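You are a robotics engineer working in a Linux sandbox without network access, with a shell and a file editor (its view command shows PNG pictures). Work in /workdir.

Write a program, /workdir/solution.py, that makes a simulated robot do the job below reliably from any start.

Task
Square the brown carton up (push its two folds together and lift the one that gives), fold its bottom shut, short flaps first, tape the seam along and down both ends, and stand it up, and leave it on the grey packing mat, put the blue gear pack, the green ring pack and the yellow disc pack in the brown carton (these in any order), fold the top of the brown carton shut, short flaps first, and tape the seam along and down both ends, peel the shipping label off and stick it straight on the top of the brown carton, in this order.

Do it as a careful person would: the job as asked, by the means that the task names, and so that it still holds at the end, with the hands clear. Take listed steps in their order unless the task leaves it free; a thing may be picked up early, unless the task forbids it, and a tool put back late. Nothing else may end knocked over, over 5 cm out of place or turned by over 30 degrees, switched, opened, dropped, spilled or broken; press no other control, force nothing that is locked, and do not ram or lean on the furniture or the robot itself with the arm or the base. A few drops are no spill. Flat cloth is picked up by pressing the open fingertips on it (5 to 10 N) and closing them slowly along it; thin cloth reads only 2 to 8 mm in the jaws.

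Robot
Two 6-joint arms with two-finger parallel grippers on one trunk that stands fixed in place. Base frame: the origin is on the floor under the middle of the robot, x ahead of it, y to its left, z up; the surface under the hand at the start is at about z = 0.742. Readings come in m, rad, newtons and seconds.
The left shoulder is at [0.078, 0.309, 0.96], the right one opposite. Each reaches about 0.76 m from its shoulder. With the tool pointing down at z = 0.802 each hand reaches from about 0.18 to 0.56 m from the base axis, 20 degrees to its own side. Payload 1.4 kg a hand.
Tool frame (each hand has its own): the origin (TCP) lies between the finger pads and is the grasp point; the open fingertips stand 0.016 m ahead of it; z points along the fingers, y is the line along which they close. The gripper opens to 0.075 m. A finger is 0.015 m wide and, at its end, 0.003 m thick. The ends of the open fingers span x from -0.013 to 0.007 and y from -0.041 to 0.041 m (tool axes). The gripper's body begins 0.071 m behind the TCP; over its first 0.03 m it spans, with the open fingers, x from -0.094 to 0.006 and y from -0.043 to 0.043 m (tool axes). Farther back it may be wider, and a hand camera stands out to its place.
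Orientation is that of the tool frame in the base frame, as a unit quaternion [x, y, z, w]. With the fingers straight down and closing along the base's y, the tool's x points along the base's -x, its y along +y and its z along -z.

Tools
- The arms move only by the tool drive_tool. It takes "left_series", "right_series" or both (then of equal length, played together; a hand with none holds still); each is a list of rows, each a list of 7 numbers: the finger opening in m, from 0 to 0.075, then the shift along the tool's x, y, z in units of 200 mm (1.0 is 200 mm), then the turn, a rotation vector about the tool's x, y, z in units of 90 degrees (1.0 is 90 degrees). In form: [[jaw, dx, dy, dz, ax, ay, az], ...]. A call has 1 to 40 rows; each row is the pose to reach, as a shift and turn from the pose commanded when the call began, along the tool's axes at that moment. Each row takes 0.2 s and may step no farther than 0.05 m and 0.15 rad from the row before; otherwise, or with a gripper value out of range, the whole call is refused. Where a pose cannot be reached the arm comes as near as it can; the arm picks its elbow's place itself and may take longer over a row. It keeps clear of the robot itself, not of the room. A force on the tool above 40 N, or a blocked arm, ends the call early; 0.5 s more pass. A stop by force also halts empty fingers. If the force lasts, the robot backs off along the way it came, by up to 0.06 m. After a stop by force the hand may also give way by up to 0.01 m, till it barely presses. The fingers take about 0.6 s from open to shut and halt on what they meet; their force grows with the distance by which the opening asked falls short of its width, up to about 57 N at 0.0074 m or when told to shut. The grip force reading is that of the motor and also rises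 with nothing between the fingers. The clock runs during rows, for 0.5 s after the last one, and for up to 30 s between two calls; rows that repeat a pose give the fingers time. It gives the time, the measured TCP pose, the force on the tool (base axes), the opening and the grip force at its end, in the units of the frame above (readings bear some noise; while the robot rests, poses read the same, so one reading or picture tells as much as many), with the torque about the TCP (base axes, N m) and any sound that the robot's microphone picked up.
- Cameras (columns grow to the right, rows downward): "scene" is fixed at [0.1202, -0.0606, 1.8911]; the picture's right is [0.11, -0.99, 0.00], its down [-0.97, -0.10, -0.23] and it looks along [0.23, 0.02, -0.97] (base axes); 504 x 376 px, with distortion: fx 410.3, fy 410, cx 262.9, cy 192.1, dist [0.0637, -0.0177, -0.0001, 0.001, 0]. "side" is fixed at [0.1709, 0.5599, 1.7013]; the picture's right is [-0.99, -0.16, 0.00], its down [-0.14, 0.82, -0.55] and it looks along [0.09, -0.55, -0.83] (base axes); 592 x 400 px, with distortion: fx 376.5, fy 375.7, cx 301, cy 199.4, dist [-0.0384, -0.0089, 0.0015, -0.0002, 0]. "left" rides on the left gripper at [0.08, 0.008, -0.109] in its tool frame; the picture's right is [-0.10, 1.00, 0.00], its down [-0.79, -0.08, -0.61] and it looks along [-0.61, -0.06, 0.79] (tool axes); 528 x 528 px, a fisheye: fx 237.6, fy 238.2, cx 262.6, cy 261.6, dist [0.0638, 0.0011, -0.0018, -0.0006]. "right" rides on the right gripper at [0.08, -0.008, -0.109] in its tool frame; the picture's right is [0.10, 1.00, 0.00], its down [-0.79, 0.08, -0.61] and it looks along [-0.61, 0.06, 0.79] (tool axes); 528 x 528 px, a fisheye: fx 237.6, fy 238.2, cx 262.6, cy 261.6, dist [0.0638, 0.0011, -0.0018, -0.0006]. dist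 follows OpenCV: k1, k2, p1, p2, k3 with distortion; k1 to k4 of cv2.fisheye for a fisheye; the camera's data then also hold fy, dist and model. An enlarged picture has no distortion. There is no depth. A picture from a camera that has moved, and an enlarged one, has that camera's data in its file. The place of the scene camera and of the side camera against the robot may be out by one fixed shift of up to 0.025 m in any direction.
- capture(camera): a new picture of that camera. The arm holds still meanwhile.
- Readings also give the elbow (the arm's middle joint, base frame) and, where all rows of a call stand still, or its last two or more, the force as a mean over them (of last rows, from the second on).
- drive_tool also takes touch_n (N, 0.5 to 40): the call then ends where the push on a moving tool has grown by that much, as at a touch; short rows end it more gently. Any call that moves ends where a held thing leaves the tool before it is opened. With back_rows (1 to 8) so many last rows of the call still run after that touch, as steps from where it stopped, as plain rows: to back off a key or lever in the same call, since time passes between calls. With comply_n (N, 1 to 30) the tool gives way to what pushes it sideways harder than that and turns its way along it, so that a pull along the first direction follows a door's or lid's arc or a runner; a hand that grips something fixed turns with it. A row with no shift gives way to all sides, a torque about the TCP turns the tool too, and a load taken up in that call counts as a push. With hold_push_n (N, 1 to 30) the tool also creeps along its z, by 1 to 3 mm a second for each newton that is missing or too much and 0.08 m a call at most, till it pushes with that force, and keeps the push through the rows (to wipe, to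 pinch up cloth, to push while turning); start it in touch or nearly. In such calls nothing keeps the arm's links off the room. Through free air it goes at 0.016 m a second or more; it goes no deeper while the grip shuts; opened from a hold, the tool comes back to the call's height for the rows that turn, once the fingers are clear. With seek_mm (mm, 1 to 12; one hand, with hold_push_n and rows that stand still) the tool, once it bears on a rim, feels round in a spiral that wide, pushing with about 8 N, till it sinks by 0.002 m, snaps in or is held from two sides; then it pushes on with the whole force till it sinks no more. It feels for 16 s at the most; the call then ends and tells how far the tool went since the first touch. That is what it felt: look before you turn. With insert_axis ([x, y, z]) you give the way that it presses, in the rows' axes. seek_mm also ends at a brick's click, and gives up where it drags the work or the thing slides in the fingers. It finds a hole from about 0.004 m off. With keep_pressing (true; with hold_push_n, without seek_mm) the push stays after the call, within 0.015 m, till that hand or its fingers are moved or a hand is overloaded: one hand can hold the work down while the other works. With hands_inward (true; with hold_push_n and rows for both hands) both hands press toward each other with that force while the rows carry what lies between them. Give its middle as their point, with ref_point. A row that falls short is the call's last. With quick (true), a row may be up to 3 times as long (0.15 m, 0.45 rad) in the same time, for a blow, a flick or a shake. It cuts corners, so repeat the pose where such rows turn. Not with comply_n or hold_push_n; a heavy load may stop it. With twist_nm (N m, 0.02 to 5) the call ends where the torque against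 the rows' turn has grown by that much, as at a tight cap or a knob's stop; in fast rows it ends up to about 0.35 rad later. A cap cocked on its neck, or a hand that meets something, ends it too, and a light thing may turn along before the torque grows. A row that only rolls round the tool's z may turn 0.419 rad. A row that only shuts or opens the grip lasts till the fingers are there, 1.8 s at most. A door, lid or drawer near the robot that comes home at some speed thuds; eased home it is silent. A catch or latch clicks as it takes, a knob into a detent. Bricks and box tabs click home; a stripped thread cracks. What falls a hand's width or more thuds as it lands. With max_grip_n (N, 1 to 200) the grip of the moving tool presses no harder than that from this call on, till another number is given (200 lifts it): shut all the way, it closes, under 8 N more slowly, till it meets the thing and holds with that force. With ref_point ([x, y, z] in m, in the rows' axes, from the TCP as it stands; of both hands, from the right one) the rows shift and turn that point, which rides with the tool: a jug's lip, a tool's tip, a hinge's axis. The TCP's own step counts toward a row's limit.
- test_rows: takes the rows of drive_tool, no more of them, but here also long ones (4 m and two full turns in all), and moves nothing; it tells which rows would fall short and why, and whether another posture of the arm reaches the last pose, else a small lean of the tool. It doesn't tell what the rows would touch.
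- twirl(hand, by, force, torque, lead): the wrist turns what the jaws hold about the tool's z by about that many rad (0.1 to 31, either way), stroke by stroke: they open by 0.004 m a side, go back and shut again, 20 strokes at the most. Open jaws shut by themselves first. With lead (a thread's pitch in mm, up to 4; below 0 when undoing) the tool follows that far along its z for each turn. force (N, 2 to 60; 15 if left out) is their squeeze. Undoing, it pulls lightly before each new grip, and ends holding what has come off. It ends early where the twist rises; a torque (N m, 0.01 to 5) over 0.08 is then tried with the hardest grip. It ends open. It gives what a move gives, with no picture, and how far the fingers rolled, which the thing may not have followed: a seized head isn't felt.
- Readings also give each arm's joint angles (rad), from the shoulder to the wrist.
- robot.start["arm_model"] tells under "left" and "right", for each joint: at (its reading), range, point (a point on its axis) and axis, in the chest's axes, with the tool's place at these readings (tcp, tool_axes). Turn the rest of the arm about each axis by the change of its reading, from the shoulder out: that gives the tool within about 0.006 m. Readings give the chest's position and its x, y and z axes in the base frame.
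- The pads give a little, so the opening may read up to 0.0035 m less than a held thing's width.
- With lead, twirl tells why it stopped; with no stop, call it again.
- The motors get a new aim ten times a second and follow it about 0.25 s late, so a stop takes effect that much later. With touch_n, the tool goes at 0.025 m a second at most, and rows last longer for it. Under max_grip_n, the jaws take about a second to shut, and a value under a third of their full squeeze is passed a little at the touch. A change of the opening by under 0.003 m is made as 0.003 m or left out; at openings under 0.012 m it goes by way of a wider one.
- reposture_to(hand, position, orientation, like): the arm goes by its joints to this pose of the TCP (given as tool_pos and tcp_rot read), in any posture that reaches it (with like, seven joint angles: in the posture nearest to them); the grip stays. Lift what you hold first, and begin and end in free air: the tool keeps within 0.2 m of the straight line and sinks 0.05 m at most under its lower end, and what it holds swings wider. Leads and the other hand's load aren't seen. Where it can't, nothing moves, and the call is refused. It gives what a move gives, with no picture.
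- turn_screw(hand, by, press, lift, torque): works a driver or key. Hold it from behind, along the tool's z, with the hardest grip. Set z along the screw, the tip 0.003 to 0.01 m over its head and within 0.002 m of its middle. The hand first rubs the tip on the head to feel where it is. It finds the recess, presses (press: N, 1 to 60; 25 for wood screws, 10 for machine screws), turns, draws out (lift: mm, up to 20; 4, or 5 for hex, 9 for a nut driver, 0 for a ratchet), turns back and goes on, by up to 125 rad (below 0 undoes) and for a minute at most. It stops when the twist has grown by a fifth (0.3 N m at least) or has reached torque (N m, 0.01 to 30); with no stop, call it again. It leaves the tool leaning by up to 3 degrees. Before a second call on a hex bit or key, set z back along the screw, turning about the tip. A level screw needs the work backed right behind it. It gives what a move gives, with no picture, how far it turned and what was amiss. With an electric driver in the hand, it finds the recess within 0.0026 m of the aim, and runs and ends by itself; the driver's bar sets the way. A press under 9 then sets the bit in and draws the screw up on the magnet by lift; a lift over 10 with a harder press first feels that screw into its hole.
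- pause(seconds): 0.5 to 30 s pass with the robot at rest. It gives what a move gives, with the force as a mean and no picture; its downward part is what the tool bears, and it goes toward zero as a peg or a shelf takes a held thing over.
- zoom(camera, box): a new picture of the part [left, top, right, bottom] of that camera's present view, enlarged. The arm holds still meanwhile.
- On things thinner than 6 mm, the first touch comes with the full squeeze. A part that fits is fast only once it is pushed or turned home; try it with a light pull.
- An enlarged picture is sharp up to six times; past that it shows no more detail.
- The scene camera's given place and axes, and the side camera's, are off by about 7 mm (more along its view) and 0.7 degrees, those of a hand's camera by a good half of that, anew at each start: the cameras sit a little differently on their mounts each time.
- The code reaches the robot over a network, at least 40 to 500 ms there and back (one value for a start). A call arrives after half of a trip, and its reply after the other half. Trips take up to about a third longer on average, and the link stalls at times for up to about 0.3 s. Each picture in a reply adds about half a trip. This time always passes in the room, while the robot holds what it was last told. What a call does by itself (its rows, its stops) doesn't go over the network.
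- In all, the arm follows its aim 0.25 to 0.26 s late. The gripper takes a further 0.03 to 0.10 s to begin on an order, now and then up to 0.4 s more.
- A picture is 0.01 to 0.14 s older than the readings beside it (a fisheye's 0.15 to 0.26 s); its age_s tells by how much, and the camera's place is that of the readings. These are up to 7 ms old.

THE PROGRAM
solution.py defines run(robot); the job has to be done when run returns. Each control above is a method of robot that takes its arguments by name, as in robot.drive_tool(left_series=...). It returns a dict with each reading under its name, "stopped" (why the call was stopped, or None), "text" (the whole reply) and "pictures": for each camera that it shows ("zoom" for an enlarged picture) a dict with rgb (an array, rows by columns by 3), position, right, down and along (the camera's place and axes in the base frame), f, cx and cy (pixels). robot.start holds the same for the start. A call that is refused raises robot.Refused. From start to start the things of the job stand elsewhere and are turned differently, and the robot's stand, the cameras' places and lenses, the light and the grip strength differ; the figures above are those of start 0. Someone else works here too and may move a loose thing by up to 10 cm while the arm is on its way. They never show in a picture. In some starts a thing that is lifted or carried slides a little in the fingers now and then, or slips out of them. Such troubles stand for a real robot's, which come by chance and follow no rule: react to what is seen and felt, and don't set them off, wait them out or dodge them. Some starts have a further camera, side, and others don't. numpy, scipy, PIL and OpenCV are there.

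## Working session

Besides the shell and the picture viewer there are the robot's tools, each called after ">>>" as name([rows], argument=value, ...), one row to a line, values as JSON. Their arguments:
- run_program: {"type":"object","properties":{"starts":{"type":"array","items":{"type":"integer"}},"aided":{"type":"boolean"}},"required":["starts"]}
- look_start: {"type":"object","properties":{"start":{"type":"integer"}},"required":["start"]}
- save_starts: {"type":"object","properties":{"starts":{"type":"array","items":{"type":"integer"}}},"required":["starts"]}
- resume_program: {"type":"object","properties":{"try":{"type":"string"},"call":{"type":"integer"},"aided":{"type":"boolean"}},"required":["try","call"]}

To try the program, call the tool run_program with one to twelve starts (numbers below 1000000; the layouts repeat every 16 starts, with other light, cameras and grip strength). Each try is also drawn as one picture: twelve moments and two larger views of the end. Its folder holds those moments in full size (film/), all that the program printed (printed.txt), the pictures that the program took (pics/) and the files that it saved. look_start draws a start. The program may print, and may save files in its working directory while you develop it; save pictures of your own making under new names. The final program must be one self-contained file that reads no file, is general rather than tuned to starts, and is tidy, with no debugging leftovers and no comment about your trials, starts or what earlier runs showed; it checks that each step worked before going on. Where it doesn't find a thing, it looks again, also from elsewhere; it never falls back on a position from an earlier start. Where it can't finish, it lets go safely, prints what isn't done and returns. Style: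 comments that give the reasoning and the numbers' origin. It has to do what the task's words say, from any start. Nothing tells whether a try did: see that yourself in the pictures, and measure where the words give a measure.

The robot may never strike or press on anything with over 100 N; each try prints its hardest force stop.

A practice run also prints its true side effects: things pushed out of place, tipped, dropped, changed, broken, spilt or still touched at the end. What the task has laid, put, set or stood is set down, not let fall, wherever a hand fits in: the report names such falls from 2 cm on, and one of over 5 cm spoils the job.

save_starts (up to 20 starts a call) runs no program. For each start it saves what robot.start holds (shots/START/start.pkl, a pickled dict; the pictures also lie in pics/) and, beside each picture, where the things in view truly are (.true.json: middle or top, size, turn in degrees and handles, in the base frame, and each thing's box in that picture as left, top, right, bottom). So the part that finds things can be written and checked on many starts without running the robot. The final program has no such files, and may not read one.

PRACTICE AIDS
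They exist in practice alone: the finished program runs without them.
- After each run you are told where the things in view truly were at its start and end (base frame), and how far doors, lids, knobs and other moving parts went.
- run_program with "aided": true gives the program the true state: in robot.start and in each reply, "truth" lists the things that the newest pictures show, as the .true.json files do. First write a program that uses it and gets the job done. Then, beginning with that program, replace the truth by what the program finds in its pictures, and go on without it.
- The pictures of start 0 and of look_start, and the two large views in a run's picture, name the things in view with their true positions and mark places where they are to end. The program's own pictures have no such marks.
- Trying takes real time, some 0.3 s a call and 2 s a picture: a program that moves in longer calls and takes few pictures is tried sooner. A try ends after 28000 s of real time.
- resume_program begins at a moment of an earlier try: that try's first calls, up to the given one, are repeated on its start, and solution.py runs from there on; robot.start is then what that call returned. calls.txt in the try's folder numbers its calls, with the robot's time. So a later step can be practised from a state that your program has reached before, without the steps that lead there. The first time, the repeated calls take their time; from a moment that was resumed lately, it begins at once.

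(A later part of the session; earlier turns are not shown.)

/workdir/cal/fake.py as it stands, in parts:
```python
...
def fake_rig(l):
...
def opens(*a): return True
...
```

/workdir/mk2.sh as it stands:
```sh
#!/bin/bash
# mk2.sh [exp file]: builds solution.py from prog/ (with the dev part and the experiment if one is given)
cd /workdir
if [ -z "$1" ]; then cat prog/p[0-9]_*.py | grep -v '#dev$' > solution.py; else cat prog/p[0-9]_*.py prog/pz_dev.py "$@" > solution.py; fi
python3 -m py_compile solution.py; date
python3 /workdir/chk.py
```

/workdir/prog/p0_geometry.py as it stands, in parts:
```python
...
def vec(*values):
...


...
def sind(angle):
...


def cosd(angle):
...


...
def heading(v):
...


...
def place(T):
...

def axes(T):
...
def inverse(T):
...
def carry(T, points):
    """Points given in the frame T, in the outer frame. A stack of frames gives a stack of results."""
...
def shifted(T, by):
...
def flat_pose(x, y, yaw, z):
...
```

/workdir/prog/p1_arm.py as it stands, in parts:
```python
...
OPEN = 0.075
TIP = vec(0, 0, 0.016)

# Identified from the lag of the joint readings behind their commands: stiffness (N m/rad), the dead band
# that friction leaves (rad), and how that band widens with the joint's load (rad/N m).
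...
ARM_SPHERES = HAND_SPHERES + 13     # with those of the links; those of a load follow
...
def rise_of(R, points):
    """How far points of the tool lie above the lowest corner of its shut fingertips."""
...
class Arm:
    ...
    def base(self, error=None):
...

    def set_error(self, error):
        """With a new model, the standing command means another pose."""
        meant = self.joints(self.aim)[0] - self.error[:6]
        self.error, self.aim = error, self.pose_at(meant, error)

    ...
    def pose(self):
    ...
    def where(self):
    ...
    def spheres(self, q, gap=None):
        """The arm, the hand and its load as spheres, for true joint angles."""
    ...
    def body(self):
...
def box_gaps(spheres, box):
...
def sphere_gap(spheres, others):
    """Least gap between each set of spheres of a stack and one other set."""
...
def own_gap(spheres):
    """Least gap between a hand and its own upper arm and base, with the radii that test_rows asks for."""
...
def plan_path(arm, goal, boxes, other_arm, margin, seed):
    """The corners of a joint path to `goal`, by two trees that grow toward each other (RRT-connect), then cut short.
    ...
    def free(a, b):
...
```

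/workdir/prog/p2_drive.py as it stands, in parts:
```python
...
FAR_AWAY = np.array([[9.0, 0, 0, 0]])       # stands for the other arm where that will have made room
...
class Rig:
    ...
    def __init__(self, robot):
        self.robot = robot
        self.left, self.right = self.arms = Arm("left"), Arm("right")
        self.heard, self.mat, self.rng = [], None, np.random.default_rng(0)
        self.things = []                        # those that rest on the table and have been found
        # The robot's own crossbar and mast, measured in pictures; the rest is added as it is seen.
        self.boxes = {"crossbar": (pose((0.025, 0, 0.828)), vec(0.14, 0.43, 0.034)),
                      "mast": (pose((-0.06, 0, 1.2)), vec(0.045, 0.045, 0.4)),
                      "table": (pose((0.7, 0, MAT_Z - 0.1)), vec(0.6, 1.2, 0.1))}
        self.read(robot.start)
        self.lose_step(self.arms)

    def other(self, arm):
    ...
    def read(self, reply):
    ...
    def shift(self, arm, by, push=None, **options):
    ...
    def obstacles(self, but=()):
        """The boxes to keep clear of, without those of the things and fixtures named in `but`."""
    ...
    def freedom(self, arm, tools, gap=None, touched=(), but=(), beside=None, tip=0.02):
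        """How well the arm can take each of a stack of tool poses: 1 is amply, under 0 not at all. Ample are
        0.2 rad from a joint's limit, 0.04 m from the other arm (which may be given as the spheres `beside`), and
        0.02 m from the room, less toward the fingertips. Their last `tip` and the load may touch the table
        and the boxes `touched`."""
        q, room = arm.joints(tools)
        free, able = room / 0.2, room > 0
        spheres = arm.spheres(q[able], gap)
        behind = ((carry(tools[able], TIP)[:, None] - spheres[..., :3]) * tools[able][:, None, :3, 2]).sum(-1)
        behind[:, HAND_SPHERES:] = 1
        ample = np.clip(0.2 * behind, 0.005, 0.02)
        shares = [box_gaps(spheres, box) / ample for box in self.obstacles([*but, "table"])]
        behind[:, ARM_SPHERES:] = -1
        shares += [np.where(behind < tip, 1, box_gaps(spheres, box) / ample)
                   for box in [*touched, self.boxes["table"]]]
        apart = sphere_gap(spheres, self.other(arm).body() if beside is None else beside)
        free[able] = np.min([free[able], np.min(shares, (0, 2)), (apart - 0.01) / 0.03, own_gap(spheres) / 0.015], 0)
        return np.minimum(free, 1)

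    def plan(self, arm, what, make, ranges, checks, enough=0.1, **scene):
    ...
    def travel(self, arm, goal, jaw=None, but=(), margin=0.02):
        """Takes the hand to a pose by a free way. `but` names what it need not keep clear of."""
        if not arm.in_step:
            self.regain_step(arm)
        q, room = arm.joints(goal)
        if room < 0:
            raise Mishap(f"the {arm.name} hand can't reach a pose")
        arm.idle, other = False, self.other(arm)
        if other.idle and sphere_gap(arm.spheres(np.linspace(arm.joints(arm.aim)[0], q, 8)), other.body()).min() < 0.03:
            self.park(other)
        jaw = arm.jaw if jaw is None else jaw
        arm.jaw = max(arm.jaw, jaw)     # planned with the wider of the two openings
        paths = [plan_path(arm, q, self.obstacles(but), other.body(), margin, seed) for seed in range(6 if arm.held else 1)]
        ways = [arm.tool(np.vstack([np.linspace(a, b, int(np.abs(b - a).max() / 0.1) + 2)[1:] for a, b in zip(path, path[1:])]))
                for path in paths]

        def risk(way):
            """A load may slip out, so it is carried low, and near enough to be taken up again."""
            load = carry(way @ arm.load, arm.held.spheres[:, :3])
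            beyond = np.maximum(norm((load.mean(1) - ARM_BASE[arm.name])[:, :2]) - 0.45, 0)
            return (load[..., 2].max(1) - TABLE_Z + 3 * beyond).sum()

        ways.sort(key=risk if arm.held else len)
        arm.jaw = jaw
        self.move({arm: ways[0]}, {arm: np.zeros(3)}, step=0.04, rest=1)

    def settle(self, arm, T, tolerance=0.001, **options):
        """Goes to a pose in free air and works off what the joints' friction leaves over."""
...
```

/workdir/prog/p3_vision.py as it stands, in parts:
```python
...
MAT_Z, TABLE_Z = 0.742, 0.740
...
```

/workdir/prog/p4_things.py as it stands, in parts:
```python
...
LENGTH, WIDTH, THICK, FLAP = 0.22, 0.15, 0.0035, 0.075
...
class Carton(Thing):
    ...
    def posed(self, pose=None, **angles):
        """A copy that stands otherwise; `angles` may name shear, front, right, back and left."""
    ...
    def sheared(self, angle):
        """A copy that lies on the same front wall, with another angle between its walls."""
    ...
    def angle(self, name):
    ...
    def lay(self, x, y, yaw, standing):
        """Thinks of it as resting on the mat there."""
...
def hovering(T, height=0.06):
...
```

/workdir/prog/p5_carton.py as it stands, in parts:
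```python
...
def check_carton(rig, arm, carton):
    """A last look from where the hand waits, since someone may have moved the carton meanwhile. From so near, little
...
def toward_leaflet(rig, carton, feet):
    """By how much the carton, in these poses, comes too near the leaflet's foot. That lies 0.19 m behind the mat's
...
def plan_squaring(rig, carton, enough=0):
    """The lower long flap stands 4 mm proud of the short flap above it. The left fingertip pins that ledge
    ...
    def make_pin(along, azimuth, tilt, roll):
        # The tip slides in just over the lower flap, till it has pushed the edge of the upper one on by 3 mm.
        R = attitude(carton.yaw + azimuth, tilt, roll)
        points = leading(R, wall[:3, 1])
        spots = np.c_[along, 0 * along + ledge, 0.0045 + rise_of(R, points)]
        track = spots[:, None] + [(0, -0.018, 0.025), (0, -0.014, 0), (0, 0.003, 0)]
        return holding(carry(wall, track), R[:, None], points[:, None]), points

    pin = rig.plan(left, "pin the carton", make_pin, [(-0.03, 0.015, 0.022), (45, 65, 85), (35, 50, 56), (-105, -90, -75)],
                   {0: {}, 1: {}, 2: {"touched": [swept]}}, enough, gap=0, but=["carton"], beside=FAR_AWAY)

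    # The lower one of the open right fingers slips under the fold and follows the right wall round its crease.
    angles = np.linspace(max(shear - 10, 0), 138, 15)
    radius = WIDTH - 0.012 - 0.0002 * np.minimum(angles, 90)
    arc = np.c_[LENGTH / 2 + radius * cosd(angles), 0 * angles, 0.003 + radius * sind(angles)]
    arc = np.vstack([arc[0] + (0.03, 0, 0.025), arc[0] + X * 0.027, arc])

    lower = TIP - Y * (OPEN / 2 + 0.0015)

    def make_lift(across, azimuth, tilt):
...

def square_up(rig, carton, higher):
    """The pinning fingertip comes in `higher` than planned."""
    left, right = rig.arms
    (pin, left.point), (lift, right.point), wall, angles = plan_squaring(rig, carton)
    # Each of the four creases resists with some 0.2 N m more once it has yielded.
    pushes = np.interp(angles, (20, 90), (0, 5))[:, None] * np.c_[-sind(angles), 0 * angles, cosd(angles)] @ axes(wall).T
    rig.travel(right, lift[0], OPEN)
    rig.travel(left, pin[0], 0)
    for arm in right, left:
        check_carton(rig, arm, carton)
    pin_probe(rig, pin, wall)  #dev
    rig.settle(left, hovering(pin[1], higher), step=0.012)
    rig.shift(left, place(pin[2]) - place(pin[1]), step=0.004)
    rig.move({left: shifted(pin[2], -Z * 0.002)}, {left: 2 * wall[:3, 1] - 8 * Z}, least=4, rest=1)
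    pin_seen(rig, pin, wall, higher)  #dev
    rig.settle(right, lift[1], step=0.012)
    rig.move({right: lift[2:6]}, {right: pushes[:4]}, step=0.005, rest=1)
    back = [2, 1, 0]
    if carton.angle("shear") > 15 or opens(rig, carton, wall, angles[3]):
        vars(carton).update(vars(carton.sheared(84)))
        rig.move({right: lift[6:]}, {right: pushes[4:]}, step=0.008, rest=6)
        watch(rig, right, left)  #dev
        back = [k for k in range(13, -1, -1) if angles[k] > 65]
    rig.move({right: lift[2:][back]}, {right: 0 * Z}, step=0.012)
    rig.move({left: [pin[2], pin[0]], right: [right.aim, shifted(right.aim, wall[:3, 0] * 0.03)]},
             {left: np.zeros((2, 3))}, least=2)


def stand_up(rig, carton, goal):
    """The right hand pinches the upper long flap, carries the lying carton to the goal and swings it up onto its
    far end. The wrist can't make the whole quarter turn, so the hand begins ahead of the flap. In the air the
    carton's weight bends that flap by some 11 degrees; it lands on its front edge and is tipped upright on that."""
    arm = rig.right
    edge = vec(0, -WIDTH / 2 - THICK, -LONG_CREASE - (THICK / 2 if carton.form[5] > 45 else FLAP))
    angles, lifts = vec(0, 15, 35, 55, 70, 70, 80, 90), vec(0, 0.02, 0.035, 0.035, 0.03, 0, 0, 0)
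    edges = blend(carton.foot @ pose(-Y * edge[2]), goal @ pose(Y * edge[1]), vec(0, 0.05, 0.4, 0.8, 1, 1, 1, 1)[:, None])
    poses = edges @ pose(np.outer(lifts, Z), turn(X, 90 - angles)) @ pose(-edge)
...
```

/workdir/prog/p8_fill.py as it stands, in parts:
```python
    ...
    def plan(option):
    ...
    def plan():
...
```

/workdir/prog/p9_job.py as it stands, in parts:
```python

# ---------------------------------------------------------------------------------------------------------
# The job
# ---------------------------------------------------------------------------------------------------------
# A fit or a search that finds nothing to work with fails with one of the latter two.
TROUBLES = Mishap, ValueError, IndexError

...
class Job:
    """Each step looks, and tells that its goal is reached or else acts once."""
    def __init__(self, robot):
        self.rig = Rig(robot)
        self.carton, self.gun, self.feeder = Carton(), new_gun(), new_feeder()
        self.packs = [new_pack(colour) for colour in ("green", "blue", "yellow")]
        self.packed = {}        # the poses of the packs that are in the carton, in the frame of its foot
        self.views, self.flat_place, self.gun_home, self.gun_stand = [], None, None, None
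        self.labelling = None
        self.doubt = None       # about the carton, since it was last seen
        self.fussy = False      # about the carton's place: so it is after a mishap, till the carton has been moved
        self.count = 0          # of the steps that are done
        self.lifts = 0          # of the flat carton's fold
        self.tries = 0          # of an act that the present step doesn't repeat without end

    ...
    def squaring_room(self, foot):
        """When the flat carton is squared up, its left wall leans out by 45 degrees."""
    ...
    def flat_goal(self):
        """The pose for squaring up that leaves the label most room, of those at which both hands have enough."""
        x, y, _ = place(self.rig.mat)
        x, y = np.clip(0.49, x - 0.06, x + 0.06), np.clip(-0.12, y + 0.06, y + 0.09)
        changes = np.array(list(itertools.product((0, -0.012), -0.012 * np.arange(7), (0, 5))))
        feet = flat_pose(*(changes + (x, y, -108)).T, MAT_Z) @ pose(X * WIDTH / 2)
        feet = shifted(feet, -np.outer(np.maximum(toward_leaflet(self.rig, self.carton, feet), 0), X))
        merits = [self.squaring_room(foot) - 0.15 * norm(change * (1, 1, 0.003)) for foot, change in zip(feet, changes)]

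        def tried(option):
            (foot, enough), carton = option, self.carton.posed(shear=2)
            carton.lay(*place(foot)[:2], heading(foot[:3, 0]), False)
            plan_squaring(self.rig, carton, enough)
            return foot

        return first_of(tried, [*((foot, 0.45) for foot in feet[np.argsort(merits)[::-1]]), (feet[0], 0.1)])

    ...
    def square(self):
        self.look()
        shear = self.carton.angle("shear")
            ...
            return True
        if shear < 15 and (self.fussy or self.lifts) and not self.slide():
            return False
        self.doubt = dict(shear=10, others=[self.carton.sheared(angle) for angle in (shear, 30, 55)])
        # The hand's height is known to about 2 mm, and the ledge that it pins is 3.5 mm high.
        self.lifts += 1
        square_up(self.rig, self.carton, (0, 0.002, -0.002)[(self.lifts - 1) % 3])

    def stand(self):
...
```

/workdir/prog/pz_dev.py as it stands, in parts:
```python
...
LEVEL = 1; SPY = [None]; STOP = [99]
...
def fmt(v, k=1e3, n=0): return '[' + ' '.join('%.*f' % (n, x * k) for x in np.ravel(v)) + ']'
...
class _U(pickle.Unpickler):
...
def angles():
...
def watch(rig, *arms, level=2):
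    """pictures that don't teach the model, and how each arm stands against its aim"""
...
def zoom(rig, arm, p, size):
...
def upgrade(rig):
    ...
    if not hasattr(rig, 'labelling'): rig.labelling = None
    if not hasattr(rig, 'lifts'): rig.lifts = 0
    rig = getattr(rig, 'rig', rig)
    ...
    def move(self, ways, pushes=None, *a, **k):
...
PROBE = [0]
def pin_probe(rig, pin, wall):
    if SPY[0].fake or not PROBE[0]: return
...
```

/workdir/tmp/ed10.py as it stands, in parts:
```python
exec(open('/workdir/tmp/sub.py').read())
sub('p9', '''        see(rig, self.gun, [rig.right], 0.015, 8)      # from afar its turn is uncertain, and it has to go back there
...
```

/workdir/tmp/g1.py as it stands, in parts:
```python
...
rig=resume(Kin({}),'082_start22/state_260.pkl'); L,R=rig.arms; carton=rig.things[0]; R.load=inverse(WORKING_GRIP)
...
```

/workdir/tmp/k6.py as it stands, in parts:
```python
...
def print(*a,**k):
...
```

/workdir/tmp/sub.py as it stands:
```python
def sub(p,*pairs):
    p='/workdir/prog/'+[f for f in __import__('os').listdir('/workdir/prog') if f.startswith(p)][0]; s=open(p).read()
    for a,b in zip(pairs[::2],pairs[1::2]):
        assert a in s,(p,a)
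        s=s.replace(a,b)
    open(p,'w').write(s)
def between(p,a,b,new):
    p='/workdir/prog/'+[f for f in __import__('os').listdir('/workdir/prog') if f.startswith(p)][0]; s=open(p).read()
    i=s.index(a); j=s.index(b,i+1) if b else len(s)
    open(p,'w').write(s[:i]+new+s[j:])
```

```bash
cd /workdir; cp -r prog prog_bak_112; cat > tmp/ed1.py <<'E'
exec(open('/workdir/tmp/sub.py').read())
sub('p1', '''TIP = vec(0, 0, 0.016)
''', '''TIP = vec(0, 0, 0.016)
CROSSBAR = pose((0.025, 0, 0.828)), vec(0.14, 0.43, 0.034)      # of the trunk; measured in pictures
''', '''    def set_error(self, error):''', '''    def crossbar(self, margin=0):
        """The crossbar where the robot takes it to be when it keeps this arm's command clear of it."""
        return self.base() @ CROSSBAR[0], CROSSBAR[1] + margin

    def set_error(self, error):''')
sub('p2', '''        # The robot's own crossbar and mast, measured in pictures; the rest is added as it is seen.
        self.boxes = {"crossbar": (pose((0.025, 0, 0.828)), vec(0.14, 0.43, 0.034)),
                      "mast": (pose((-0.06, 0, 1.2)), vec(0.045, 0.045, 0.4)),
                      "table"''', '''        # The robot's own trunk, as measured in pictures, and the table; the rest is added as it is seen.
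        self.boxes = {"crossbar": CROSSBAR, "mast": (pose((-0.06, 0, 1.2)), vec(0.045, 0.045, 0.4)),
                      "table"''',
'''        apart = sphere_gap(spheres, self.other(arm).body() if beside is None else beside)
        free[able] = np.min([free[able], np.min(shares, (0, 2)), (apart - 0.01) / 0.03, own_gap(spheres) / 0.015], 0)
''', '''        apart = sphere_gap(spheres, self.other(arm).body() if beside is None else beside)
        own = own_gap(spheres) / 0.015, box_gaps(spheres[:, :ARM_SPHERES], arm.crossbar()).min(1) / 0.035
        free[able] = np.min([free[able], np.min(shares, (0, 2)), (apart - 0.01) / 0.03, *own], 0)
''', '''0.04 m from the other arm (which may be given as the spheres `beside`), and
        0.02 m from the room, less toward the fingertips. Their last `tip` and the load may touch the table
        and the boxes `touched`."""''', '''0.04 m from the other arm (which may be given as the spheres `beside`), 0.035 m
        from the crossbar, since the command leads the arm, and 0.02 m from the room, less toward the fingertips.
        Their last `tip` and the load may touch the table and the boxes `touched`."""''',
'''        paths = [plan_path(arm, q, self.obstacles(but), other.body(), margin, seed) for seed in range(6 if arm.held else 1)]
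''', '''        boxes = [*self.obstacles(but), arm.crossbar()]
        paths = [plan_path(arm, q, boxes, other.body(), margin, seed) for seed in range(6 if arm.held else 1)]
''')
sub('p5', '''spots = np.c_[along, 0 * along + ledge, 0.0045 + rise_of(R, points)]''', '''spots = np.c_[along, 0 * along + ledge, LEDGE_HEIGHT + rise_of(R, points)]''',
'''    pin = rig.plan(left, "pin the carton", make_pin, [(-0.03, 0.015, 0.022), (45, 65, 85), (35, 50, 56), (-105, -90, -75)],
                   {0: {}, 1: {}, 2: {"touched": [swept]}}, enough, gap=0, but=["carton"], beside=FAR_AWAY)
''', '''    # The robot cuts a command short that comes near its crossbar, and that would spoil this fine move.
    pin = rig.plan(left, "pin the carton", make_pin, [(-0.015, 0.015, 0.022), (40, 65, 85), (35, 50, 56), (-105, -90, -75)],
                   {0: {}, 1: {"touched": [left.crossbar(0.018)]}, 2: {"touched": [swept]}}, enough,
                   gap=0, but=["carton"], beside=FAR_AWAY)
''', '''# ---------------------------------------------------------------------------------------------------------
def see_carton(''', '''# ---------------------------------------------------------------------------------------------------------
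LEDGE_HEIGHT = 0.0037       # of the flat carton's lower flaps over the mat, as the fingertip feels it


def see_carton(''')
between('p5', 'def square_up(', 'def stand_up(', '''def square_up(rig, carton, higher, trusting):
    """The pinning fingertip comes in `higher` than planned. Its height is known to about 2 mm, so it may land on the
    mat or, 6 mm over the ledge, on the upper flap. Then nothing is lifted, unless it seems too low and one is
    `trusting`. Tells how far over the ledge it has landed."""
    left, right = rig.arms
    (pin, left.point), (lift, right.point), wall, angles = plan_squaring(rig, carton)
    # Each of the four creases resists with some 0.2 N m more once it has yielded.
    pushes = np.interp(angles, (20, 90), (0, 5))[:, None] * np.c_[-sind(angles), 0 * angles, cosd(angles)] @ axes(wall).T
    rig.travel(right, lift[0], OPEN)
    rig.travel(left, pin[0], 0)
    for arm in right, left:
        check_carton(rig, arm, carton)
    rig.settle(left, hovering(pin[1], higher), step=0.012)
    pin_at(rig, pin[1], wall)  #dev
    rig.shift(left, place(pin[2]) - place(pin[1]), step=0.004)
    pin_at(rig, pin[2], wall)  #dev
    rig.move({left: shifted(pin[2], -Z * 0.002)}, {left: 2 * wall[:3, 1] - 8 * Z}, least=4, rest=1)
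    pin_seen(rig, pin, wall, higher)  #dev
    over = -(carry(pin[2], left.point) - left.where())[2]
    if SPY[0].fake: over = 0  #dev
    if over < 0.003 and (trusting or over > -0.0013):
        rig.settle(right, lift[1], step=0.012)
        rig.move({right: lift[2:6]}, {right: pushes[:4]}, step=0.005, rest=1)
        back = [2, 1, 0]
        if carton.angle("shear") > 15 or opens(rig, carton, wall, angles[3]):
            vars(carton).update(vars(carton.sheared(84)))
            rig.move({right: lift[6:]}, {right: pushes[4:]}, step=0.008, rest=6)
            watch(rig, right, left)  #dev
            back = [k for k in range(13, -1, -1) if angles[k] > 65]
        rig.move({right: lift[2:][back]}, {right: 0 * Z}, step=0.012)
    rig.move({left: [pin[2], pin[0]], right: [right.aim, shifted(right.aim, wall[:3, 0] * 0.03)]},
             {left: np.zeros((2, 3))}, least=2)
    return over


''')
sub('p9', '''        self.lifts = 0          # of the flat carton's fold
''', '''        self.landings = []      # how far over the flat carton's ledge the pinning fingertip has come down
''', '''(self.fussy or self.lifts)''', '''(self.fussy or self.landings)''',
'''        self.doubt = dict(shear=10, others=[self.carton.sheared(angle) for angle in (shear, 30, 55)])
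        # The hand's height is known to about 2 mm, and the ledge that it pins is 3.5 mm high.
        self.lifts += 1
        square_up(self.rig, self.carton, (0, 0.002, -0.002)[(self.lifts - 1) % 3])
''', '''        self.doubt = dict(shear=10, others=[self.carton.sheared(angle) for angle in (shear, 30, 55)])
        higher = np.clip(-0.0015 * np.sign(self.landings).sum(), -0.003, 0.003)
        self.landings.append(square_up(self.rig, self.carton, higher, higher > 0))
''')
sub('pz', '''    if not hasattr(rig, 'lifts'): rig.lifts = 0''', '''    if not hasattr(rig, 'landings'): rig.landings = []''')
between('pz', 'def pin_probe(', None, '''def pin_at(rig, T, wall):
    if not SPY[0].fake: print('      at', fmt((rig.left.where() - carry(T, rig.left.point)) @ axes(wall), n=1))
def pin_seen(rig, pin, wall, higher):
    if SPY[0].fake: return
    a = rig.left; d = (a.where() - carry(pin[2], a.point)) @ axes(wall); R = axes(wall).T @ axes(pin[2])
    print('END' * PROBE[0] + '   pin', fmt(d, n=1), 'along %.0f rise %.1f higher %.1f' % (*(1e3 * carry(inverse(wall), carry(pin[2], a.point))[::2] - (0, 3.7)), higher * 1e3), 'az %.0f tilt %.0f' % (heading(R[:, 2]), math.degrees(math.acos(-R[2, 2]))))
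    if PROBE[0]: zoom(rig, a, a.where(), .06)
''')
E
python3 tmp/ed1.py; tail -12 prog/pz_dev.py | cut -c1-100; cat tmp/k6.py; ./mk2.sh exp/g1.py; cat exp/g1.py
```

```text
        if _time.time() - SPY[0].t0 > real: raise Enough('time')
        olde(s)
    Job.empty_hands = e

PROBE = [0]
def pin_at(rig, T, wall):
    if not SPY[0].fake: print('      at', fmt((rig.left.where() - carry(T, rig.left.point)) @ axes(w
def pin_seen(rig, pin, wall, higher):
    if SPY[0].fake: return
    a = rig.left; d = (a.where() - carry(pin[2], a.point)) @ axes(wall); R = axes(wall).T @ axes(pin
    print('END' * PROBE[0] + '   pin', fmt(d, n=1), 'along %.0f rise %.1f higher %.1f' % (*(1e3 * ca
    if PROBE[0]: zoom(rig, a, a.where(), .06)
# whole job from a given step on the fake: k6.py LEVEL first last layouts
exec(open('/workdir/cal/fake.py').read()); LEVEL=int(sys.argv[1]); first,last=int(sys.argv[2]),int(sys.argv[3])
def mark(job,name): 
    if LEVEL>=0: o.append('%d:'%job.count+fmt([f for f,n in FREE],1,2)); FREE.clear()
_ach=Job.achieve
def achieve(self,what,step,rounds):
    for _ in range(rounds):
        try:
            self.empty_hands()
            if step(): return True
        except Mishap as e: o.append(str(e)); return False
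Job.achieve=achieve
_print=print
def print(*a,**k):
    if not str(a[0]).startswith(('Not done','The job')): _print(*a,**k)
for l in (map(int,sys.argv[4:]) if sys.argv[4:] else range(16)):
    t0=time.time(); FREE.clear(); o=[]; rig=fake_rig(l); job=Job(rig.robot); job.rig=rig; job.carton,job.gun,job.feeder,b,g,y=rig.things; job.packs=[g,b,y]; job.gun_home=job.gun.pose; c=job.carton
    def put(g): c.lay(*place(g)[:2],heading(g[:3,0]),True)
    job.count=1; job.achieve('room',job.make_room,6); mark(job,'')
    if first>4: c.form[0]=87; put(job.goal('bottom up'))
    if first>8: c.form[1:5]=41,102,41,102
    if first>9: c.form[1:5]=90,102,90,102
    if first>11: c.form[5:]=c.form[1:5]; c.form[1:5]=0; put(job.goal('upright'))
    if first>14:
        for p,at in zip(job.packs,((0,.048,.027),(0,-.008,.027),(0,-.008,.056))): p.pose=c.foot@pose(at); job.packed[p]=pose(at)
    if first>18: c.form[1:5]=41,90,41,90
    if first>19: c.form[1:5]=90
    job.count=first; STOP[0]=last+1; job.work()
    print(l,fmt(place(c.pose)),*o,'%.0fs'%(time.time()-t0),flush=True)
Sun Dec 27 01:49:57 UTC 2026
def run(robot):
    global LEVEL; LEVEL=1; TRACE[:]=[6,'b','t']; to_file(); STOP[0]=99; capped()
    spy = Spy(robot)
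    try: Job(spy).work()
    except Enough as e: print('END', e)
    except Exception:
        import traceback; print('END', traceback.format_exc()[-600:])
    print('END real %.0f cpu %.0f'%(_time.time()-SPY[0].t0,_time.process_time()))
```

```bash
cd /workdir; grep -n "lib2\|prog/" cal/fake.py | head -3; (python3 tmp/k6.py 0 2 4 0 1 2 3 4 5 6 7 > tmp/o1.txt 2>&1 &) ; python3 tmp/k6.py 0 2 4 8 9 10 11 12 13 14 15 > tmp/o2.txt 2>&1; sleep 5; cat tmp/o1.txt tmp/o2.txt | sed 's/1\.00/1/g' | cut -c1-260
```

```text
0 [440 -165 867] 1:[1] 3:[0.20 -0.02 0.24 0.26 -0.02 0.19 -0.25 -0.25 0.23 -0.02 0.20 -0.25 0.24 -0.02 0.20 -0.25 0.21 -0.02 0.25 -0.25 0.20 0.01 0.28 -0.25 0.22 -0.02 0.25 -0.25 0.22 1 1 1] 4:[0.21 1] 5:[0.98] 25s
1 [440 -175 867] 1:[] 3:[0.67 1 -2.11 0.03 -2.68 1 1] 4:[0.64 1] 5:[0.79] 2s
2 [440 -175 867] 1:[0.97] 3:[-0.02 0.24 -0.03 -0.25 0.22 -0.02 0.17 -0.32 0.16 0.30 0.21 -0.03 0.17 -0.33 -0.02 -0.25 0.21 0.22 -0.02 -0.25 0.20 0.26 -0.25 -0.02 0.22 0.18 -0.25 0.17 0.22 0.99 0.69 -0.49 1 1] 4:[0.19 1] 5:[0.98] 25s
3 [440 -165 867] 1:[] 3:[0.60 1 -421.29 -421.26 -3.32 0.79 0.99] 4:[0.65 1] 5:[0.95] 2s
4 [445 -165 867] 1:[1] 3:[1 1 -3.50 -2.76 -4.99 0.03 -7.70 -3.63 -1.05 -6.93 -0.06 -7.80 -2.19 0.22 1] 4:[1 1] 5:[0.92] 2s
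5 [440 -210 867] 1:[-3.65 0.74] 3:[0.91 1 0.63 1] 4:[0.88 1] 5:[0.70] 4s
6 [440 -165 867] 1:[] 3:[0.20 -0.02 -0.02 0.18 -0.24 0.29 0.21 -0.02 0.28 -0.25 0.21 -0.02 0.20 -0.25 0.20 -0.03 0.18 -0.25 -0.24 0.31 -0.02 0.25 -0.24 0.18 0.21 -0.02 0.19 -0.24 0.21 0.91 0.87 1 -1.23 0.11 0.86] 4:[0.30 0.97] 5:[0.97] 26s
7 [445 -165 867] 1:[1] 3:[1 1 -0.72 0.82 0.54] 4:[1 1] 5:[1] 2s
8 [440 -165 867] 1:[] 3:[-0.02 0.22 -0.02 0.18 -0.24 -0.25 0.21 0.20 -0.02 0.20 0.28 -0.25 0.21 -0.02 0.17 -0.25 0.21 -0.02 0.17 -0.25 -0.02 0.20 -0.02 0.18 0.21 -0.25 -0.25 0.26 0.21 1 0.76 1] 4:[0.21 0.99] 5:[0.98] 26s
9 [440 -165 867] 1:[] 3:[0.60 1 -1.86 -0.04 -3.38 0.83 1] 4:[0.75 1] 5:[0.98] 2s
10 [440 -165 867] 1:[] 3:[0.56 1 1 -0.47 1 0.95] 4:[0.55 1] 5:[0.93] 2s
11 [440 -165 867] 1:[0.98] 3:[0.71 1 -0.76 0.56 1] 4:[0.69 1] 5:[0.99] 3s
12 [440 -165 867] 1:[1] 3:[0.71 1 1 0.69] 4:[0.75 1] 5:[0.97] 3s
13 [440 -165 867] 1:[] 3:[0.85 1 1 1 0.70 1] 4:[0.92 1] 5:[0.92] 3s
14 [440 -215 867] 1:[] 3:[-0.02 0.22 0.22 -0.02 0.29 -0.25 -0.25 0.20 -0.02 0.19 0.28 -0.25 0.21 -0.02 0.20 -0.25 -0.02 0.20 -0.24 0.19 -0.02 0.20 -0.24 0.18 -0.02 0.21 -0.25 0.26 0.21 1 0.01 0.15 0.60] 4:[0.20 1] 5:[0.72] 25s
15 [440 -165 867] 1:[] 3:[-0.02 0.22 -0.02 -0.25 0.29 0.29 -0.02 -0.24 0.28 0.21 0.01 -0.25 0.20 0.29 -0.24 -0.03 -0.24 0.20 0.17 -0.25 -0.02 -0.27 0.18 -0.02 0.21 0.19 0.23 0.26 0.21 0.91 1 1] 4:[0.20 1] 5:[0.90] 26s
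```

```bash
cd /workdir; cat > tmp/q3.py <<'E'
exec(open('/workdir/cal/fake.py').read()); LEVEL=3
for l in map(int,sys.argv[1:]):
    rig=fake_rig(l); job=Job(rig.robot); job.rig=rig; job.carton,job.gun,job.feeder,b,g,y=rig.things; job.packs=[g,b,y]; c=job.carton
    x,y,_=place(rig.mat); x, y = np.clip(0.49, x - 0.06, x + 0.06), np.clip(-0.12, y + 0.06, y + 0.09)
    for dx,dy,yaw in ((0,0,-108),(0,0,-100),(0,0,-116),(0.015,0,-108),(0,.03,-108),(0,-.03,-108)):
        feet=flat_pose(x+dx,y+dy,yaw,MAT_Z)[None]@pose(X*WIDTH/2); ex=toward_leaflet(rig,c,feet)[0]
        cc=c.posed(shear=2); cc.lay(*place(feet[0])[:2],yaw,False)
        print(l,dx,dy,yaw,'excess %.0f room %.0f'%(ex*1e3,job.squaring_room(feet[0])*1e3),end=' ')
        try: plan_squaring(rig,cc,-9)
        except Mishap as e: print(e)
E
python3 tmp/q3.py 0 2 | cut -c1-200 | paste - - | sed 's/   plan//g; s/the carton//; s/the fold//'
```

```text
0 0 0 -108 excess 0 room 9  l pin  0.20 [-7 65 35 -82] 1:T0#69=4 2:T0#12=1	 r lift  0.97 [-16 126 42]
0 0 0 -100 excess 0 room 9  l pin  0.23 [-15 78 35 -75] 1:T0#70=5 2:T0#17=2	 r lift  1.00 [-14 111 44]
0 0 0 -116 excess 0 room 9  l pin  0.54 [-11 54 44 -77] 1:T0#70=11 2:T0#12=3	 r lift  0.94 [-13 132 42]
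0 0.015 0 -108 excess 1 room 9  l pin  0.40 [-2 58 39 -83] 1:T0#70=8 2:T0#12=2	 r lift  0.91 [-14 131 42]
0 0 0.03 -108 excess 0 room -0  l pin  0.20 [-8 66 35 -81] 1:T0#70=4 2:T0#12=1	 r lift  1.00 [-17 123 42]
0 0 -0.03 -108 excess 0 room 9  l pin  0.21 [-4 64 36 -78] 1:T0#70=4 2:T0#12=1	 r lift  0.99 [-22 124 41]
2 0 0 -108 excess 0 room -16  l pin  0.20 [-7 65 35 -82] 1:T0#69=4 2:T0#12=1	 r lift  1.00 [-20 124 42]
2 0 0 -100 excess 0 room -23  l pin  0.23 [-15 78 35 -75] 1:T0#70=5 2:T0#17=2	 r lift  0.92 [-22 115 42]
2 0 0 -116 excess 0 room -7  l pin  0.54 [-11 54 44 -77] 1:T0#70=11 2:T0#12=3	 r lift  0.99 [-13 132 42]
2 0.015 0 -108 excess 1 room -21  l pin  0.40 [-2 58 39 -83] 1:T0#70=8 2:T0#12=2	 r lift  0.99 [-14 131 42]
2 0 0.03 -108 excess 0 room -34  l pin  0.20 [-8 66 35 -81] 1:T0#70=4 2:T0#12=1	 r lift  0.94 [-19 126 42]
2 0 -0.03 -108 excess 0 room 1  l pin  0.21 [-6 63 36 -78] 1:T0#70=4 2:T0#12=1	 r lift  1.00 [-18 127 42]
```

```bash
cd /workdir; cat > tmp/ed2.py <<'E'
exec(open('/workdir/tmp/sub.py').read())
sub('p9', '''        """The pose for squaring up that leaves the label most room, of those at which both hands have enough."""
        x, y, _ = place(self.rig.mat)
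        x, y = np.clip(0.49, x - 0.06, x + 0.06), np.clip(-0.12, y + 0.06, y + 0.09)
''', '''        """The pose for squaring up that leaves the label most room, of those at which both hands have enough. Near the
        robot it is turned further, which keeps the left wrist off the crossbar."""
        x, y, _ = place(self.rig.mat)
        x, y = np.clip(0.49, x - 0.06, x + 0.072), np.clip(-0.12, y + 0.06, y + 0.09)
        yaw = np.interp(x, (0.46, 0.485), (-115, -108))
''', '''(x, y, -108)''', '''(x, y, yaw)''')
E
python3 tmp/ed2.py; ./mk2.sh exp/g1.py; sed -i 's/^for l in (map/import os\nfor l in (map/' tmp/k6.py; (python3 tmp/k6.py 0 2 4 0 1 2 3 4 5 6 7 > tmp/o1.txt 2>&1 &) ; python3 tmp/k6.py 0 2 4 8 9 10 11 12 13 14 15 > tmp/o2.txt 2>&1; sleep 3; cat tmp/o1.txt tmp/o2.txt | sed 's/1\.00/1/g' | cut -c1-260; cat > tmp/q3.py <<'E'
exec(open('/workdir/cal/fake.py').read()); LEVEL=0
for l in range(16):
    rig=fake_rig(l); job=Job(rig.robot); job.rig=rig; job.carton,job.gun,job.feeder,b,g,y=rig.things; job.packs=[g,b,y]; c=job.carton
    LEVEL=0; f=job.flat_goal(); cc=c.posed(shear=2); cc.lay(*place(f)[:2],heading(f[:3,0]),False); LEVEL=3
    print(l,fmt(place(f@pose(-X*WIDTH/2))[:2]-place(rig.mat)[:2]),'%.0f room %.0f'%(heading(f[:3,0]),job.squaring_room(f)*1e3),end=' '); plan_squaring(rig,cc,-9)
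E
python3 tmp/q3.py | cut -c1-200 | paste - - | sed 's/   plan//g; s/the carton//; s/the fold//'
```

```text
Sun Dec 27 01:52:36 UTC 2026
0 [440 -165 867] 1:[1] 3:[0.68 0.96 0.29 1] 4:[0.80 1] 5:[0.94] 3s
1 [440 -175 867] 1:[] 3:[0.67 1 -2.11 0.03 -2.68 1 1] 4:[0.64 1] 5:[0.79] 2s
2 [440 -175 867] 1:[0.97] 3:[0.62 0.97 0.59 -0.66 1 0.69] 4:[0.76 1] 5:[0.99] 3s
3 [440 -165 867] 1:[] 3:[0.60 1 -421.29 -421.26 -3.32 0.79 0.99] 4:[0.65 1] 5:[0.95] 2s
4 [445 -165 867] 1:[1] 3:[1 1 -3.50 -2.76 -4.99 0.03 -7.70 -3.63 -1.05 -6.93 -0.06 -7.80 -2.19 0.22 1] 4:[1 1] 5:[0.92] 2s
5 [440 -210 867] 1:[-3.65 0.74] 3:[0.91 1 0.63 1] 4:[0.88 1] 5:[0.70] 4s
6 [440 -165 867] 1:[] 3:[0.61 0.90 0.59 0.67 -0.55 0.31 0.92] 4:[0.74 1] 5:[0.92] 3s
7 [445 -165 867] 1:[1] 3:[1 1 -0.72 0.82 0.54] 4:[1 1] 5:[1] 2s
8 [440 -165 867] 1:[] 3:[0.51 1 0.22 0.98] 4:[0.50 1] 5:[0.92] 3s
9 [440 -165 867] 1:[] 3:[0.60 1 -1.86 -0.04 -3.38 0.83 1] 4:[0.75 1] 5:[0.98] 2s
10 [440 -165 867] 1:[] 3:[0.56 1 1 -0.47 1 0.95] 4:[0.55 1] 5:[0.93] 2s
11 [440 -165 867] 1:[0.98] 3:[0.71 1 -0.76 0.56 1] 4:[0.69 1] 5:[0.99] 3s
12 [440 -165 867] 1:[1] 3:[0.71 1 1 0.69] 4:[0.75 1] 5:[0.97] 3s
13 [440 -165 867] 1:[] 3:[0.85 1 1 1 0.70 1] 4:[0.92 1] 5:[0.92] 3s
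14 [440 -215 867] 1:[] 3:[0.51 0.98 -0.97 0.26 1] 4:[0.54 1] 5:[0.84] 4s
15 [440 -165 867] 1:[] 3:[0.51 1 -1.44 0.55 1] 4:[0.50 1] 5:[1] 4s
0 [72 90] -115 room 9  l pin  0.59 [5 57 43 -78] 1:T0#70=12 2:T0#12=3	 r lift  0.92 [-16 129 41]
1 [43 66] -108 room 9  l pin  0.70 [-1 58 43 -82] 1:T0#70=14 2:T0#12=4	 r lift  1.00 [-17 134 45]
2 [72 54] -115 room 9  l pin  0.59 [-6 56 44 -83] 1:T0#70=12 2:T0#75=12	 r lift  1.00 [-16 130 44]
3 [-7 68] -108 room 9  l pin  0.70 [-1 58 43 -82] 1:T0#70=14 2:T0#12=4	 r lift  1.00 [-19 130 42]
4 [-60 90] -108 room 9  l pin  1.00 [15 65 49 -91]	 r lift  1.00 [-25 135 45]
5 [-45 90] -108 room 9  l pin  0.91 [5 59 46 -84]	 r lift  1.00 [-23 135 44]
6 [72 78] -115 room 9  l pin  0.59 [-6 56 44 -83] 1:T0#70=12 2:T0#75=12	 r lift  1.00 [-14 134 43]
7 [-60 90] -108 room 9  l pin  1.00 [15 65 50 -90]	 r lift  1.00 [-25 135 45]
8 [60 56] -115 room 9  l pin  0.54 [-11 53 44 -76] 1:T0#59=11 2:T0#12=3	 r lift  1.00 [-9 136 43]
9 [43 66] -108 room 9  l pin  0.70 [-1 58 43 -82] 1:T0#70=14 2:T0#12=4	 r lift  1.00 [-19 132 42]
10 [-7 36] -103 room 9  l pin  0.55 [5 56 42 -80] 1:T0#70=12 2:T0#12=3	 r lift  1.00 [-19 125 44]
11 [43 66] -108 room 9  l pin  0.70 [-1 58 43 -82] 1:T0#70=14 2:T0#12=4	 r lift  1.00 [-19 132 42]
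12 [-7 54] -108 room 8  l pin  0.70 [-1 58 43 -82] 1:T0#70=14 2:T0#12=4	 r lift  0.99 [-17 134 44]
13 [5 80] -108 room 9  l pin  0.89 [1 61 44 -87] 1:T0#70=18	 r lift  1.00 [-22 133 43]
14 [60 54] -115 room 8  l pin  0.52 [-15 55 43 -76] 1:T0#70=10 2:T0#12=3	 r lift  0.98 [-12 135 42]
15 [60 30] -115 room 9  l pin  0.52 [-15 55 43 -76] 1:T0#70=10 2:T0#12=3	 r lift  0.96 [-12 135 42]
```

```bash
cd /workdir; sed -i 's/left.crossbar(0.018)/left.crossbar(0.012)/' prog/p5_carton.py; ./mk2.sh exp/g1.py; python3 tmp/q3.py | cut -c1-200 | paste - - | sed 's/   plan//g; s/the carton//; s/the fold//' | cut -c1-100;  (python3 tmp/k6.py 0 5 22 0 2 4 5 7 10 14 > tmp/o1.txt 2>&1 &) ; python3 tmp/k6.py 0 5 22 1 3 6 8 12 13 15 > tmp/o2.txt 2>&1; sleep 10; cat tmp/o1.txt tmp/o2.txt | sed 's/1\.00/1/g; s/ [0-9]*:\[\]//g; s/ [0-9]*:\[\(1 \)*1\]//g; s/-[0-9]*\.[0-9]* //g' | cut -c1-420
```

```text
0 [72 90] -115 room 9  l pin  0.76 [1 56 45 -80] 0:crossbar#59=29 1:T0#70=16 2:T0#12=4	 r lift  1.00
1 [43 66] -108 room 9  l pin  0.89 [-2 58 46 -78] 1:T0#70=18 2:T0#12=5	 r lift  1.00 [-22 134 44]
2 [72 54] -115 room 9  l pin  0.77 [-3 59 44 -81] 0:crossbar#59=30 1:T0#70=16 2:T0#12=4	 r lift  1.0
3 [-7 68] -108 room 9  l pin  0.89 [-2 58 46 -78] 1:T0#70=18 2:T0#12=5	 r lift  1.00 [-20 133 44]
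4 [-60 90] -108 room 9  l pin  1.00 [15 65 50 -90]	 r lift  1.00 [-25 135 45]
5 [-45 90] -108 room 9  l pin  0.95 [8 61 46 -88]	 r lift  1.00 [-25 135 45]
6 [72 78] -115 room 9  l pin  0.77 [-3 59 44 -81] 0:crossbar#59=30 1:T0#70=16 2:T0#12=4	 r lift  1.0
7 [-60 90] -108 room 9  l pin  1.00 [15 65 50 -90]	 r lift  1.00 [-25 135 45]
8 [60 56] -115 room 9  l pin  0.56 [-5 59 41 -80] 0:crossbar#59=20 1:T0#70=12 2:T0#12=3	 r lift  1.0
9 [43 66] -108 room 9  l pin  0.89 [-2 58 46 -78] 1:T0#70=18 2:T0#12=5	 r lift  0.99 [-21 134 44]
10 [-7 36] -103 room 9  l pin  0.66 [8 63 41 -83] 1:T0#70=14 2:T0#12=3	 r lift  1.00 [-24 126 44]
11 [43 66] -108 room 9  l pin  0.89 [-2 58 46 -78] 1:T0#70=18 2:T0#12=5	 r lift  0.99 [-21 134 44]
12 [-7 54] -108 room 8  l pin  0.89 [-2 58 46 -78] 1:T0#70=18 2:T0#12=5	 r lift  1.00 [-22 134 44]
13 [5 80] -108 room 9  l pin  0.95 [8 61 46 -88]	 r lift  1.00 [-25 133 44]
14 [60 54] -115 room 8  l pin  0.59 [-9 56 42 -80] 0:crossbar#59=22 2:T0#75=12	 r lift  0.99 [-11 13
15 [60 30] -115 room 9  l pin  0.59 [-9 56 42 -80] 0:crossbar#59=22 2:T0#75=12	 r lift  0.97 [-11 13
   strip [0.00 0.48]
   strip [0.61 0.61]
   strip [0.48]
   strip [0.77 0.50]
0 [440 -165 794] 6:[1 1 0.97 1] 7:[0.81 0.98] 8:[0.72] 9:[0.83] 10:[0.82 1 1] 12:[0.95 0.95 0.98] 13:[0.44 0.46 0.46 0.90 0.29 1] 14:[0.38 0.38 0.97] 15:[0.60 0.59 1] 17:[0.81] 18:[0.63] 19:[0.75] 20:[0.47 1 1] 20:[0.90 0.87] 21:[0.85 1] 46s
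   strip [0.00 0.48]
   strip [0.61 0.61]
   strip [0.14 0.48]
   strip [0.71 0.47]
2 [440 -210 794] 1:[0.97] 7:[0.81 0.98] 8:[0.72] 9:[0.83] 10:[0.80 1 1] 12:[1 0.97 0.93] 13:[0.99 0.43 0.43 1 0.24 0.93] 14:[0.35 0.35 1] 15:[0.60 0.60 1] 17:[0.80] 18:[0.76] 19:[0.72] 20:[0.48 0.91 1] 20:[0.90 0.87] 21:[0.88 1] 47s
   strip [0.49]
   strip [0.69 0.47]
   strip [0.52]
   strip [0.81 0.47]
4 [510 -165 794] 6:[1 1 0.99 1] 7:[0.81 0.98] 8:[0.72] 9:[0.83] 10:[1 0.93 1 1] 12:[1 0.93 0.42] 13:[0.44 0.44 1 0.26 0.55] 14:[1 0.36 0.36 0.88] 15:[1 0.60 0.60 0.93] 16:[0.94] 17:[0.75] 18:[0.66] 19:[0.76] 20:[0.45 1 1] 20:[0.79 0.88] 21:[0.86 1] 36s
   strip [0.48]
   strip [0.59 0.67]
   strip [0.18 0.44]
   strip [0.67 0.62]
5 [460 -260 794] 1:[0.74] 6:[1 1 0.96 1] 7:[0.79 0.98] 8:[0.96] 9:[0.62] 10:[1 0.76 0.90 1] 12:[1 0.81 0.81] 13:[0.41 0.41 0.91 0.21 1] 14:[0.32 0.32 1] 15:[1 0.60 0.60 1] 17:[0.81] 18:[0.76] 19:[0.84] 20:[0.95 0.51 1] 20:[0.68 0.85] 21:[0.87 1] 42s
   strip [0.46]
   strip [0.72 0.59]
   strip [0.51]
   strip [0.67 0.62]
7 [510 -210 794] 6:[1 1 0.99 1] 7:[0.81 0.98] 8:[0.72] 9:[0.83] 10:[1 0.95 1 1] 12:[1 0.99 0.80] 13:[1 1 0.42 0.42 0.62 0.21 0.77] 14:[1 0.34 0.33 1] 15:[1 0.59 0.60 1] 16:[0.93] 17:[0.80] 18:[0.76] 19:[0.77] 20:[1 0.95 1] 20:[0.86 0.85] 21:[0.89 1] 37s
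   strip [0.08 0.45]
   strip [0.72 0.52]
   strip [0.51]
   strip [0.74 0.59]
10 [440 -165 794] 7:[0.79 1] 8:[0.84] 9:[0.72] 10:[1 0.82 1 1] 12:[1 0.96 0.93] 13:[1 0.46 0.46 1 0.28 1] 14:[1 0.38 0.38 1] 15:[1 0.59 0.60 1] 17:[0.79] 18:[0.64] 19:[0.84] 20:[0.47 1 1] 20:[0.90 0.87] 21:[0.87 1] 40s
   strip [0.07 0.47]
   strip [0.64 0.56]
   strip [0.12 0.52]
   strip [0.62 0.75]
14 [440 -260 794] 6:[1 1 0.99 1] 7:[0.80 0.92] 8:[0.80] 9:[0.64] 10:[0.76 0.84 1] 12:[1 0.78 0.95] 13:[0.53 0.41 0.41 1 0.22 0.73] 14:[1 0.32 0.32 1] 15:[0.60 0.60 1] 16:[0.94] 17:[0.80] 18:[0.56] 19:[0.80] 20:[0.49 0.51 1] 20:[0.07 0.89 0.86] 21:[0.87 1] 45s
   strip [0.45]
   strip [0.72 0.57]
   strip [0.54]
   strip [0.66 0.69]
1 [440 -210 794] 6:[1 1 0.95 1] 7:[0.80 1] 8:[0.84] 9:[0.72] 10:[0.81 1 1] 12:[1 0.92 0.98] 13:[0.99 0.43 0.43 1 0.25 1] 14:[1 0.35 0.35 1] 15:[1 0.60 0.60 1] 17:[0.80] 18:[0.79] 19:[0.78] 20:[0.48 0.90 1] 20:[0.90 0.89] 21:[0.90 1] 45s
   strip [0.08 0.45]
   strip [0.72 0.52]
   strip [0.07 0.51]
   strip [0.81 0.47]
3 [440 -165 794] 7:[0.79 1] 8:[0.84] 9:[0.72] 10:[1 0.82 1 1] 12:[1 0.94 0.98] 13:[0.46 0.46 1 0.29 1] 14:[1 0.38 0.38 1] 15:[1 0.59 0.59 1] 16:[0.91] 17:[0.81] 18:[0.67] 19:[0.80] 20:[0.47 1 1] 20:[0.90 0.87] 21:[0.85 1] 39s
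   strip [0.13 0.47]
   strip [0.72 0.57]
   strip [0.17 0.50]
   strip [0.73 0.52]
6 [440 -165 794] 7:[0.79 1] 8:[0.84] 9:[0.72] 10:[0.81 1 1] 12:[1 1 0.98] 13:[0.38 0.46 0.46 1 0.28 1] 14:[1 0.38 0.38 1] 15:[1 0.59 0.60 1] 16:[0.98] 17:[0.76] 18:[0.59] 19:[0.77] 20:[0.47 1 1] 20:[0.90 0.85] 21:[0.84 1] 43s
   strip [0.08 0.45]
   strip [0.72 0.52]
   strip [0.44]
   strip [0.75 0.55]
8 [440 -165 794] 7:[0.79 1] 8:[0.84] 9:[0.72] 10:[1 0.82 1 1] 12:[1 0.94 0.98] 13:[0.46 0.46 1 0.28 1] 14:[1 0.38 0.38 1] 15:[1 0.59 0.60 1] 17:[0.80] 18:[0.54] 19:[0.83] 20:[0.47 1 1] 20:[0.90 0.92] 21:[0.83 1] 42s
   strip [0.46]
   strip [0.69 0.54]
   strip [0.51]
   strip [0.74 0.59]
12 [440 -165 794] 6:[1 1 0.97 1] 7:[0.81 0.98] 8:[0.72] 9:[0.83] 10:[1 0.82 1 1] 13:[0.46 0.46 1 0.28 1] 14:[0.54 0.38 0.38 0.96] 15:[1 0.60 0.60 1] 17:[0.83] 18:[0.65] 19:[0.83] 20:[0.47 1 1] 20:[0.90 0.85] 21:[0.85 1] 42s
   strip [0.08 0.45]
   strip [0.72 0.52]
   strip [0.48]
   strip [0.82 0.48]
13 [440 -165 794] 7:[0.79 1] 8:[0.84] 9:[0.72] 10:[1 0.82 1 1] 12:[1 0.94 0.98] 13:[1 1 0.45 0.46 1 0.28 1] 14:[1 0.38 0.38 0.93] 15:[1 0.59 0.60 1] 16:[0.97] 17:[0.71] 18:[0.60] 19:[0.84] 20:[0.47 1 1] 20:[0.90 0.94] 21:[0.92 1] 42s
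   strip [0.13 0.47]
   strip [0.72 0.57]
   strip [0.14 0.48]
   strip [0.62 0.74]
15 [440 -245 794] 7:[0.79 1] 8:[0.84] 9:[0.72] 10:[0.81 1 1] 12:[1 1 0.98] 13:[1 0.42 0.42 1 0.22 1] 14:[0.33 0.33 1] 15:[0.60 0.60 1] 16:[0.98] 17:[0.83] 18:[0.81] 19:[0.89] 20:[0.49 0.54 0.99] 20:[0.90 0.87] 21:[0.86 1] 43s
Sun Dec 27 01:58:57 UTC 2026
```

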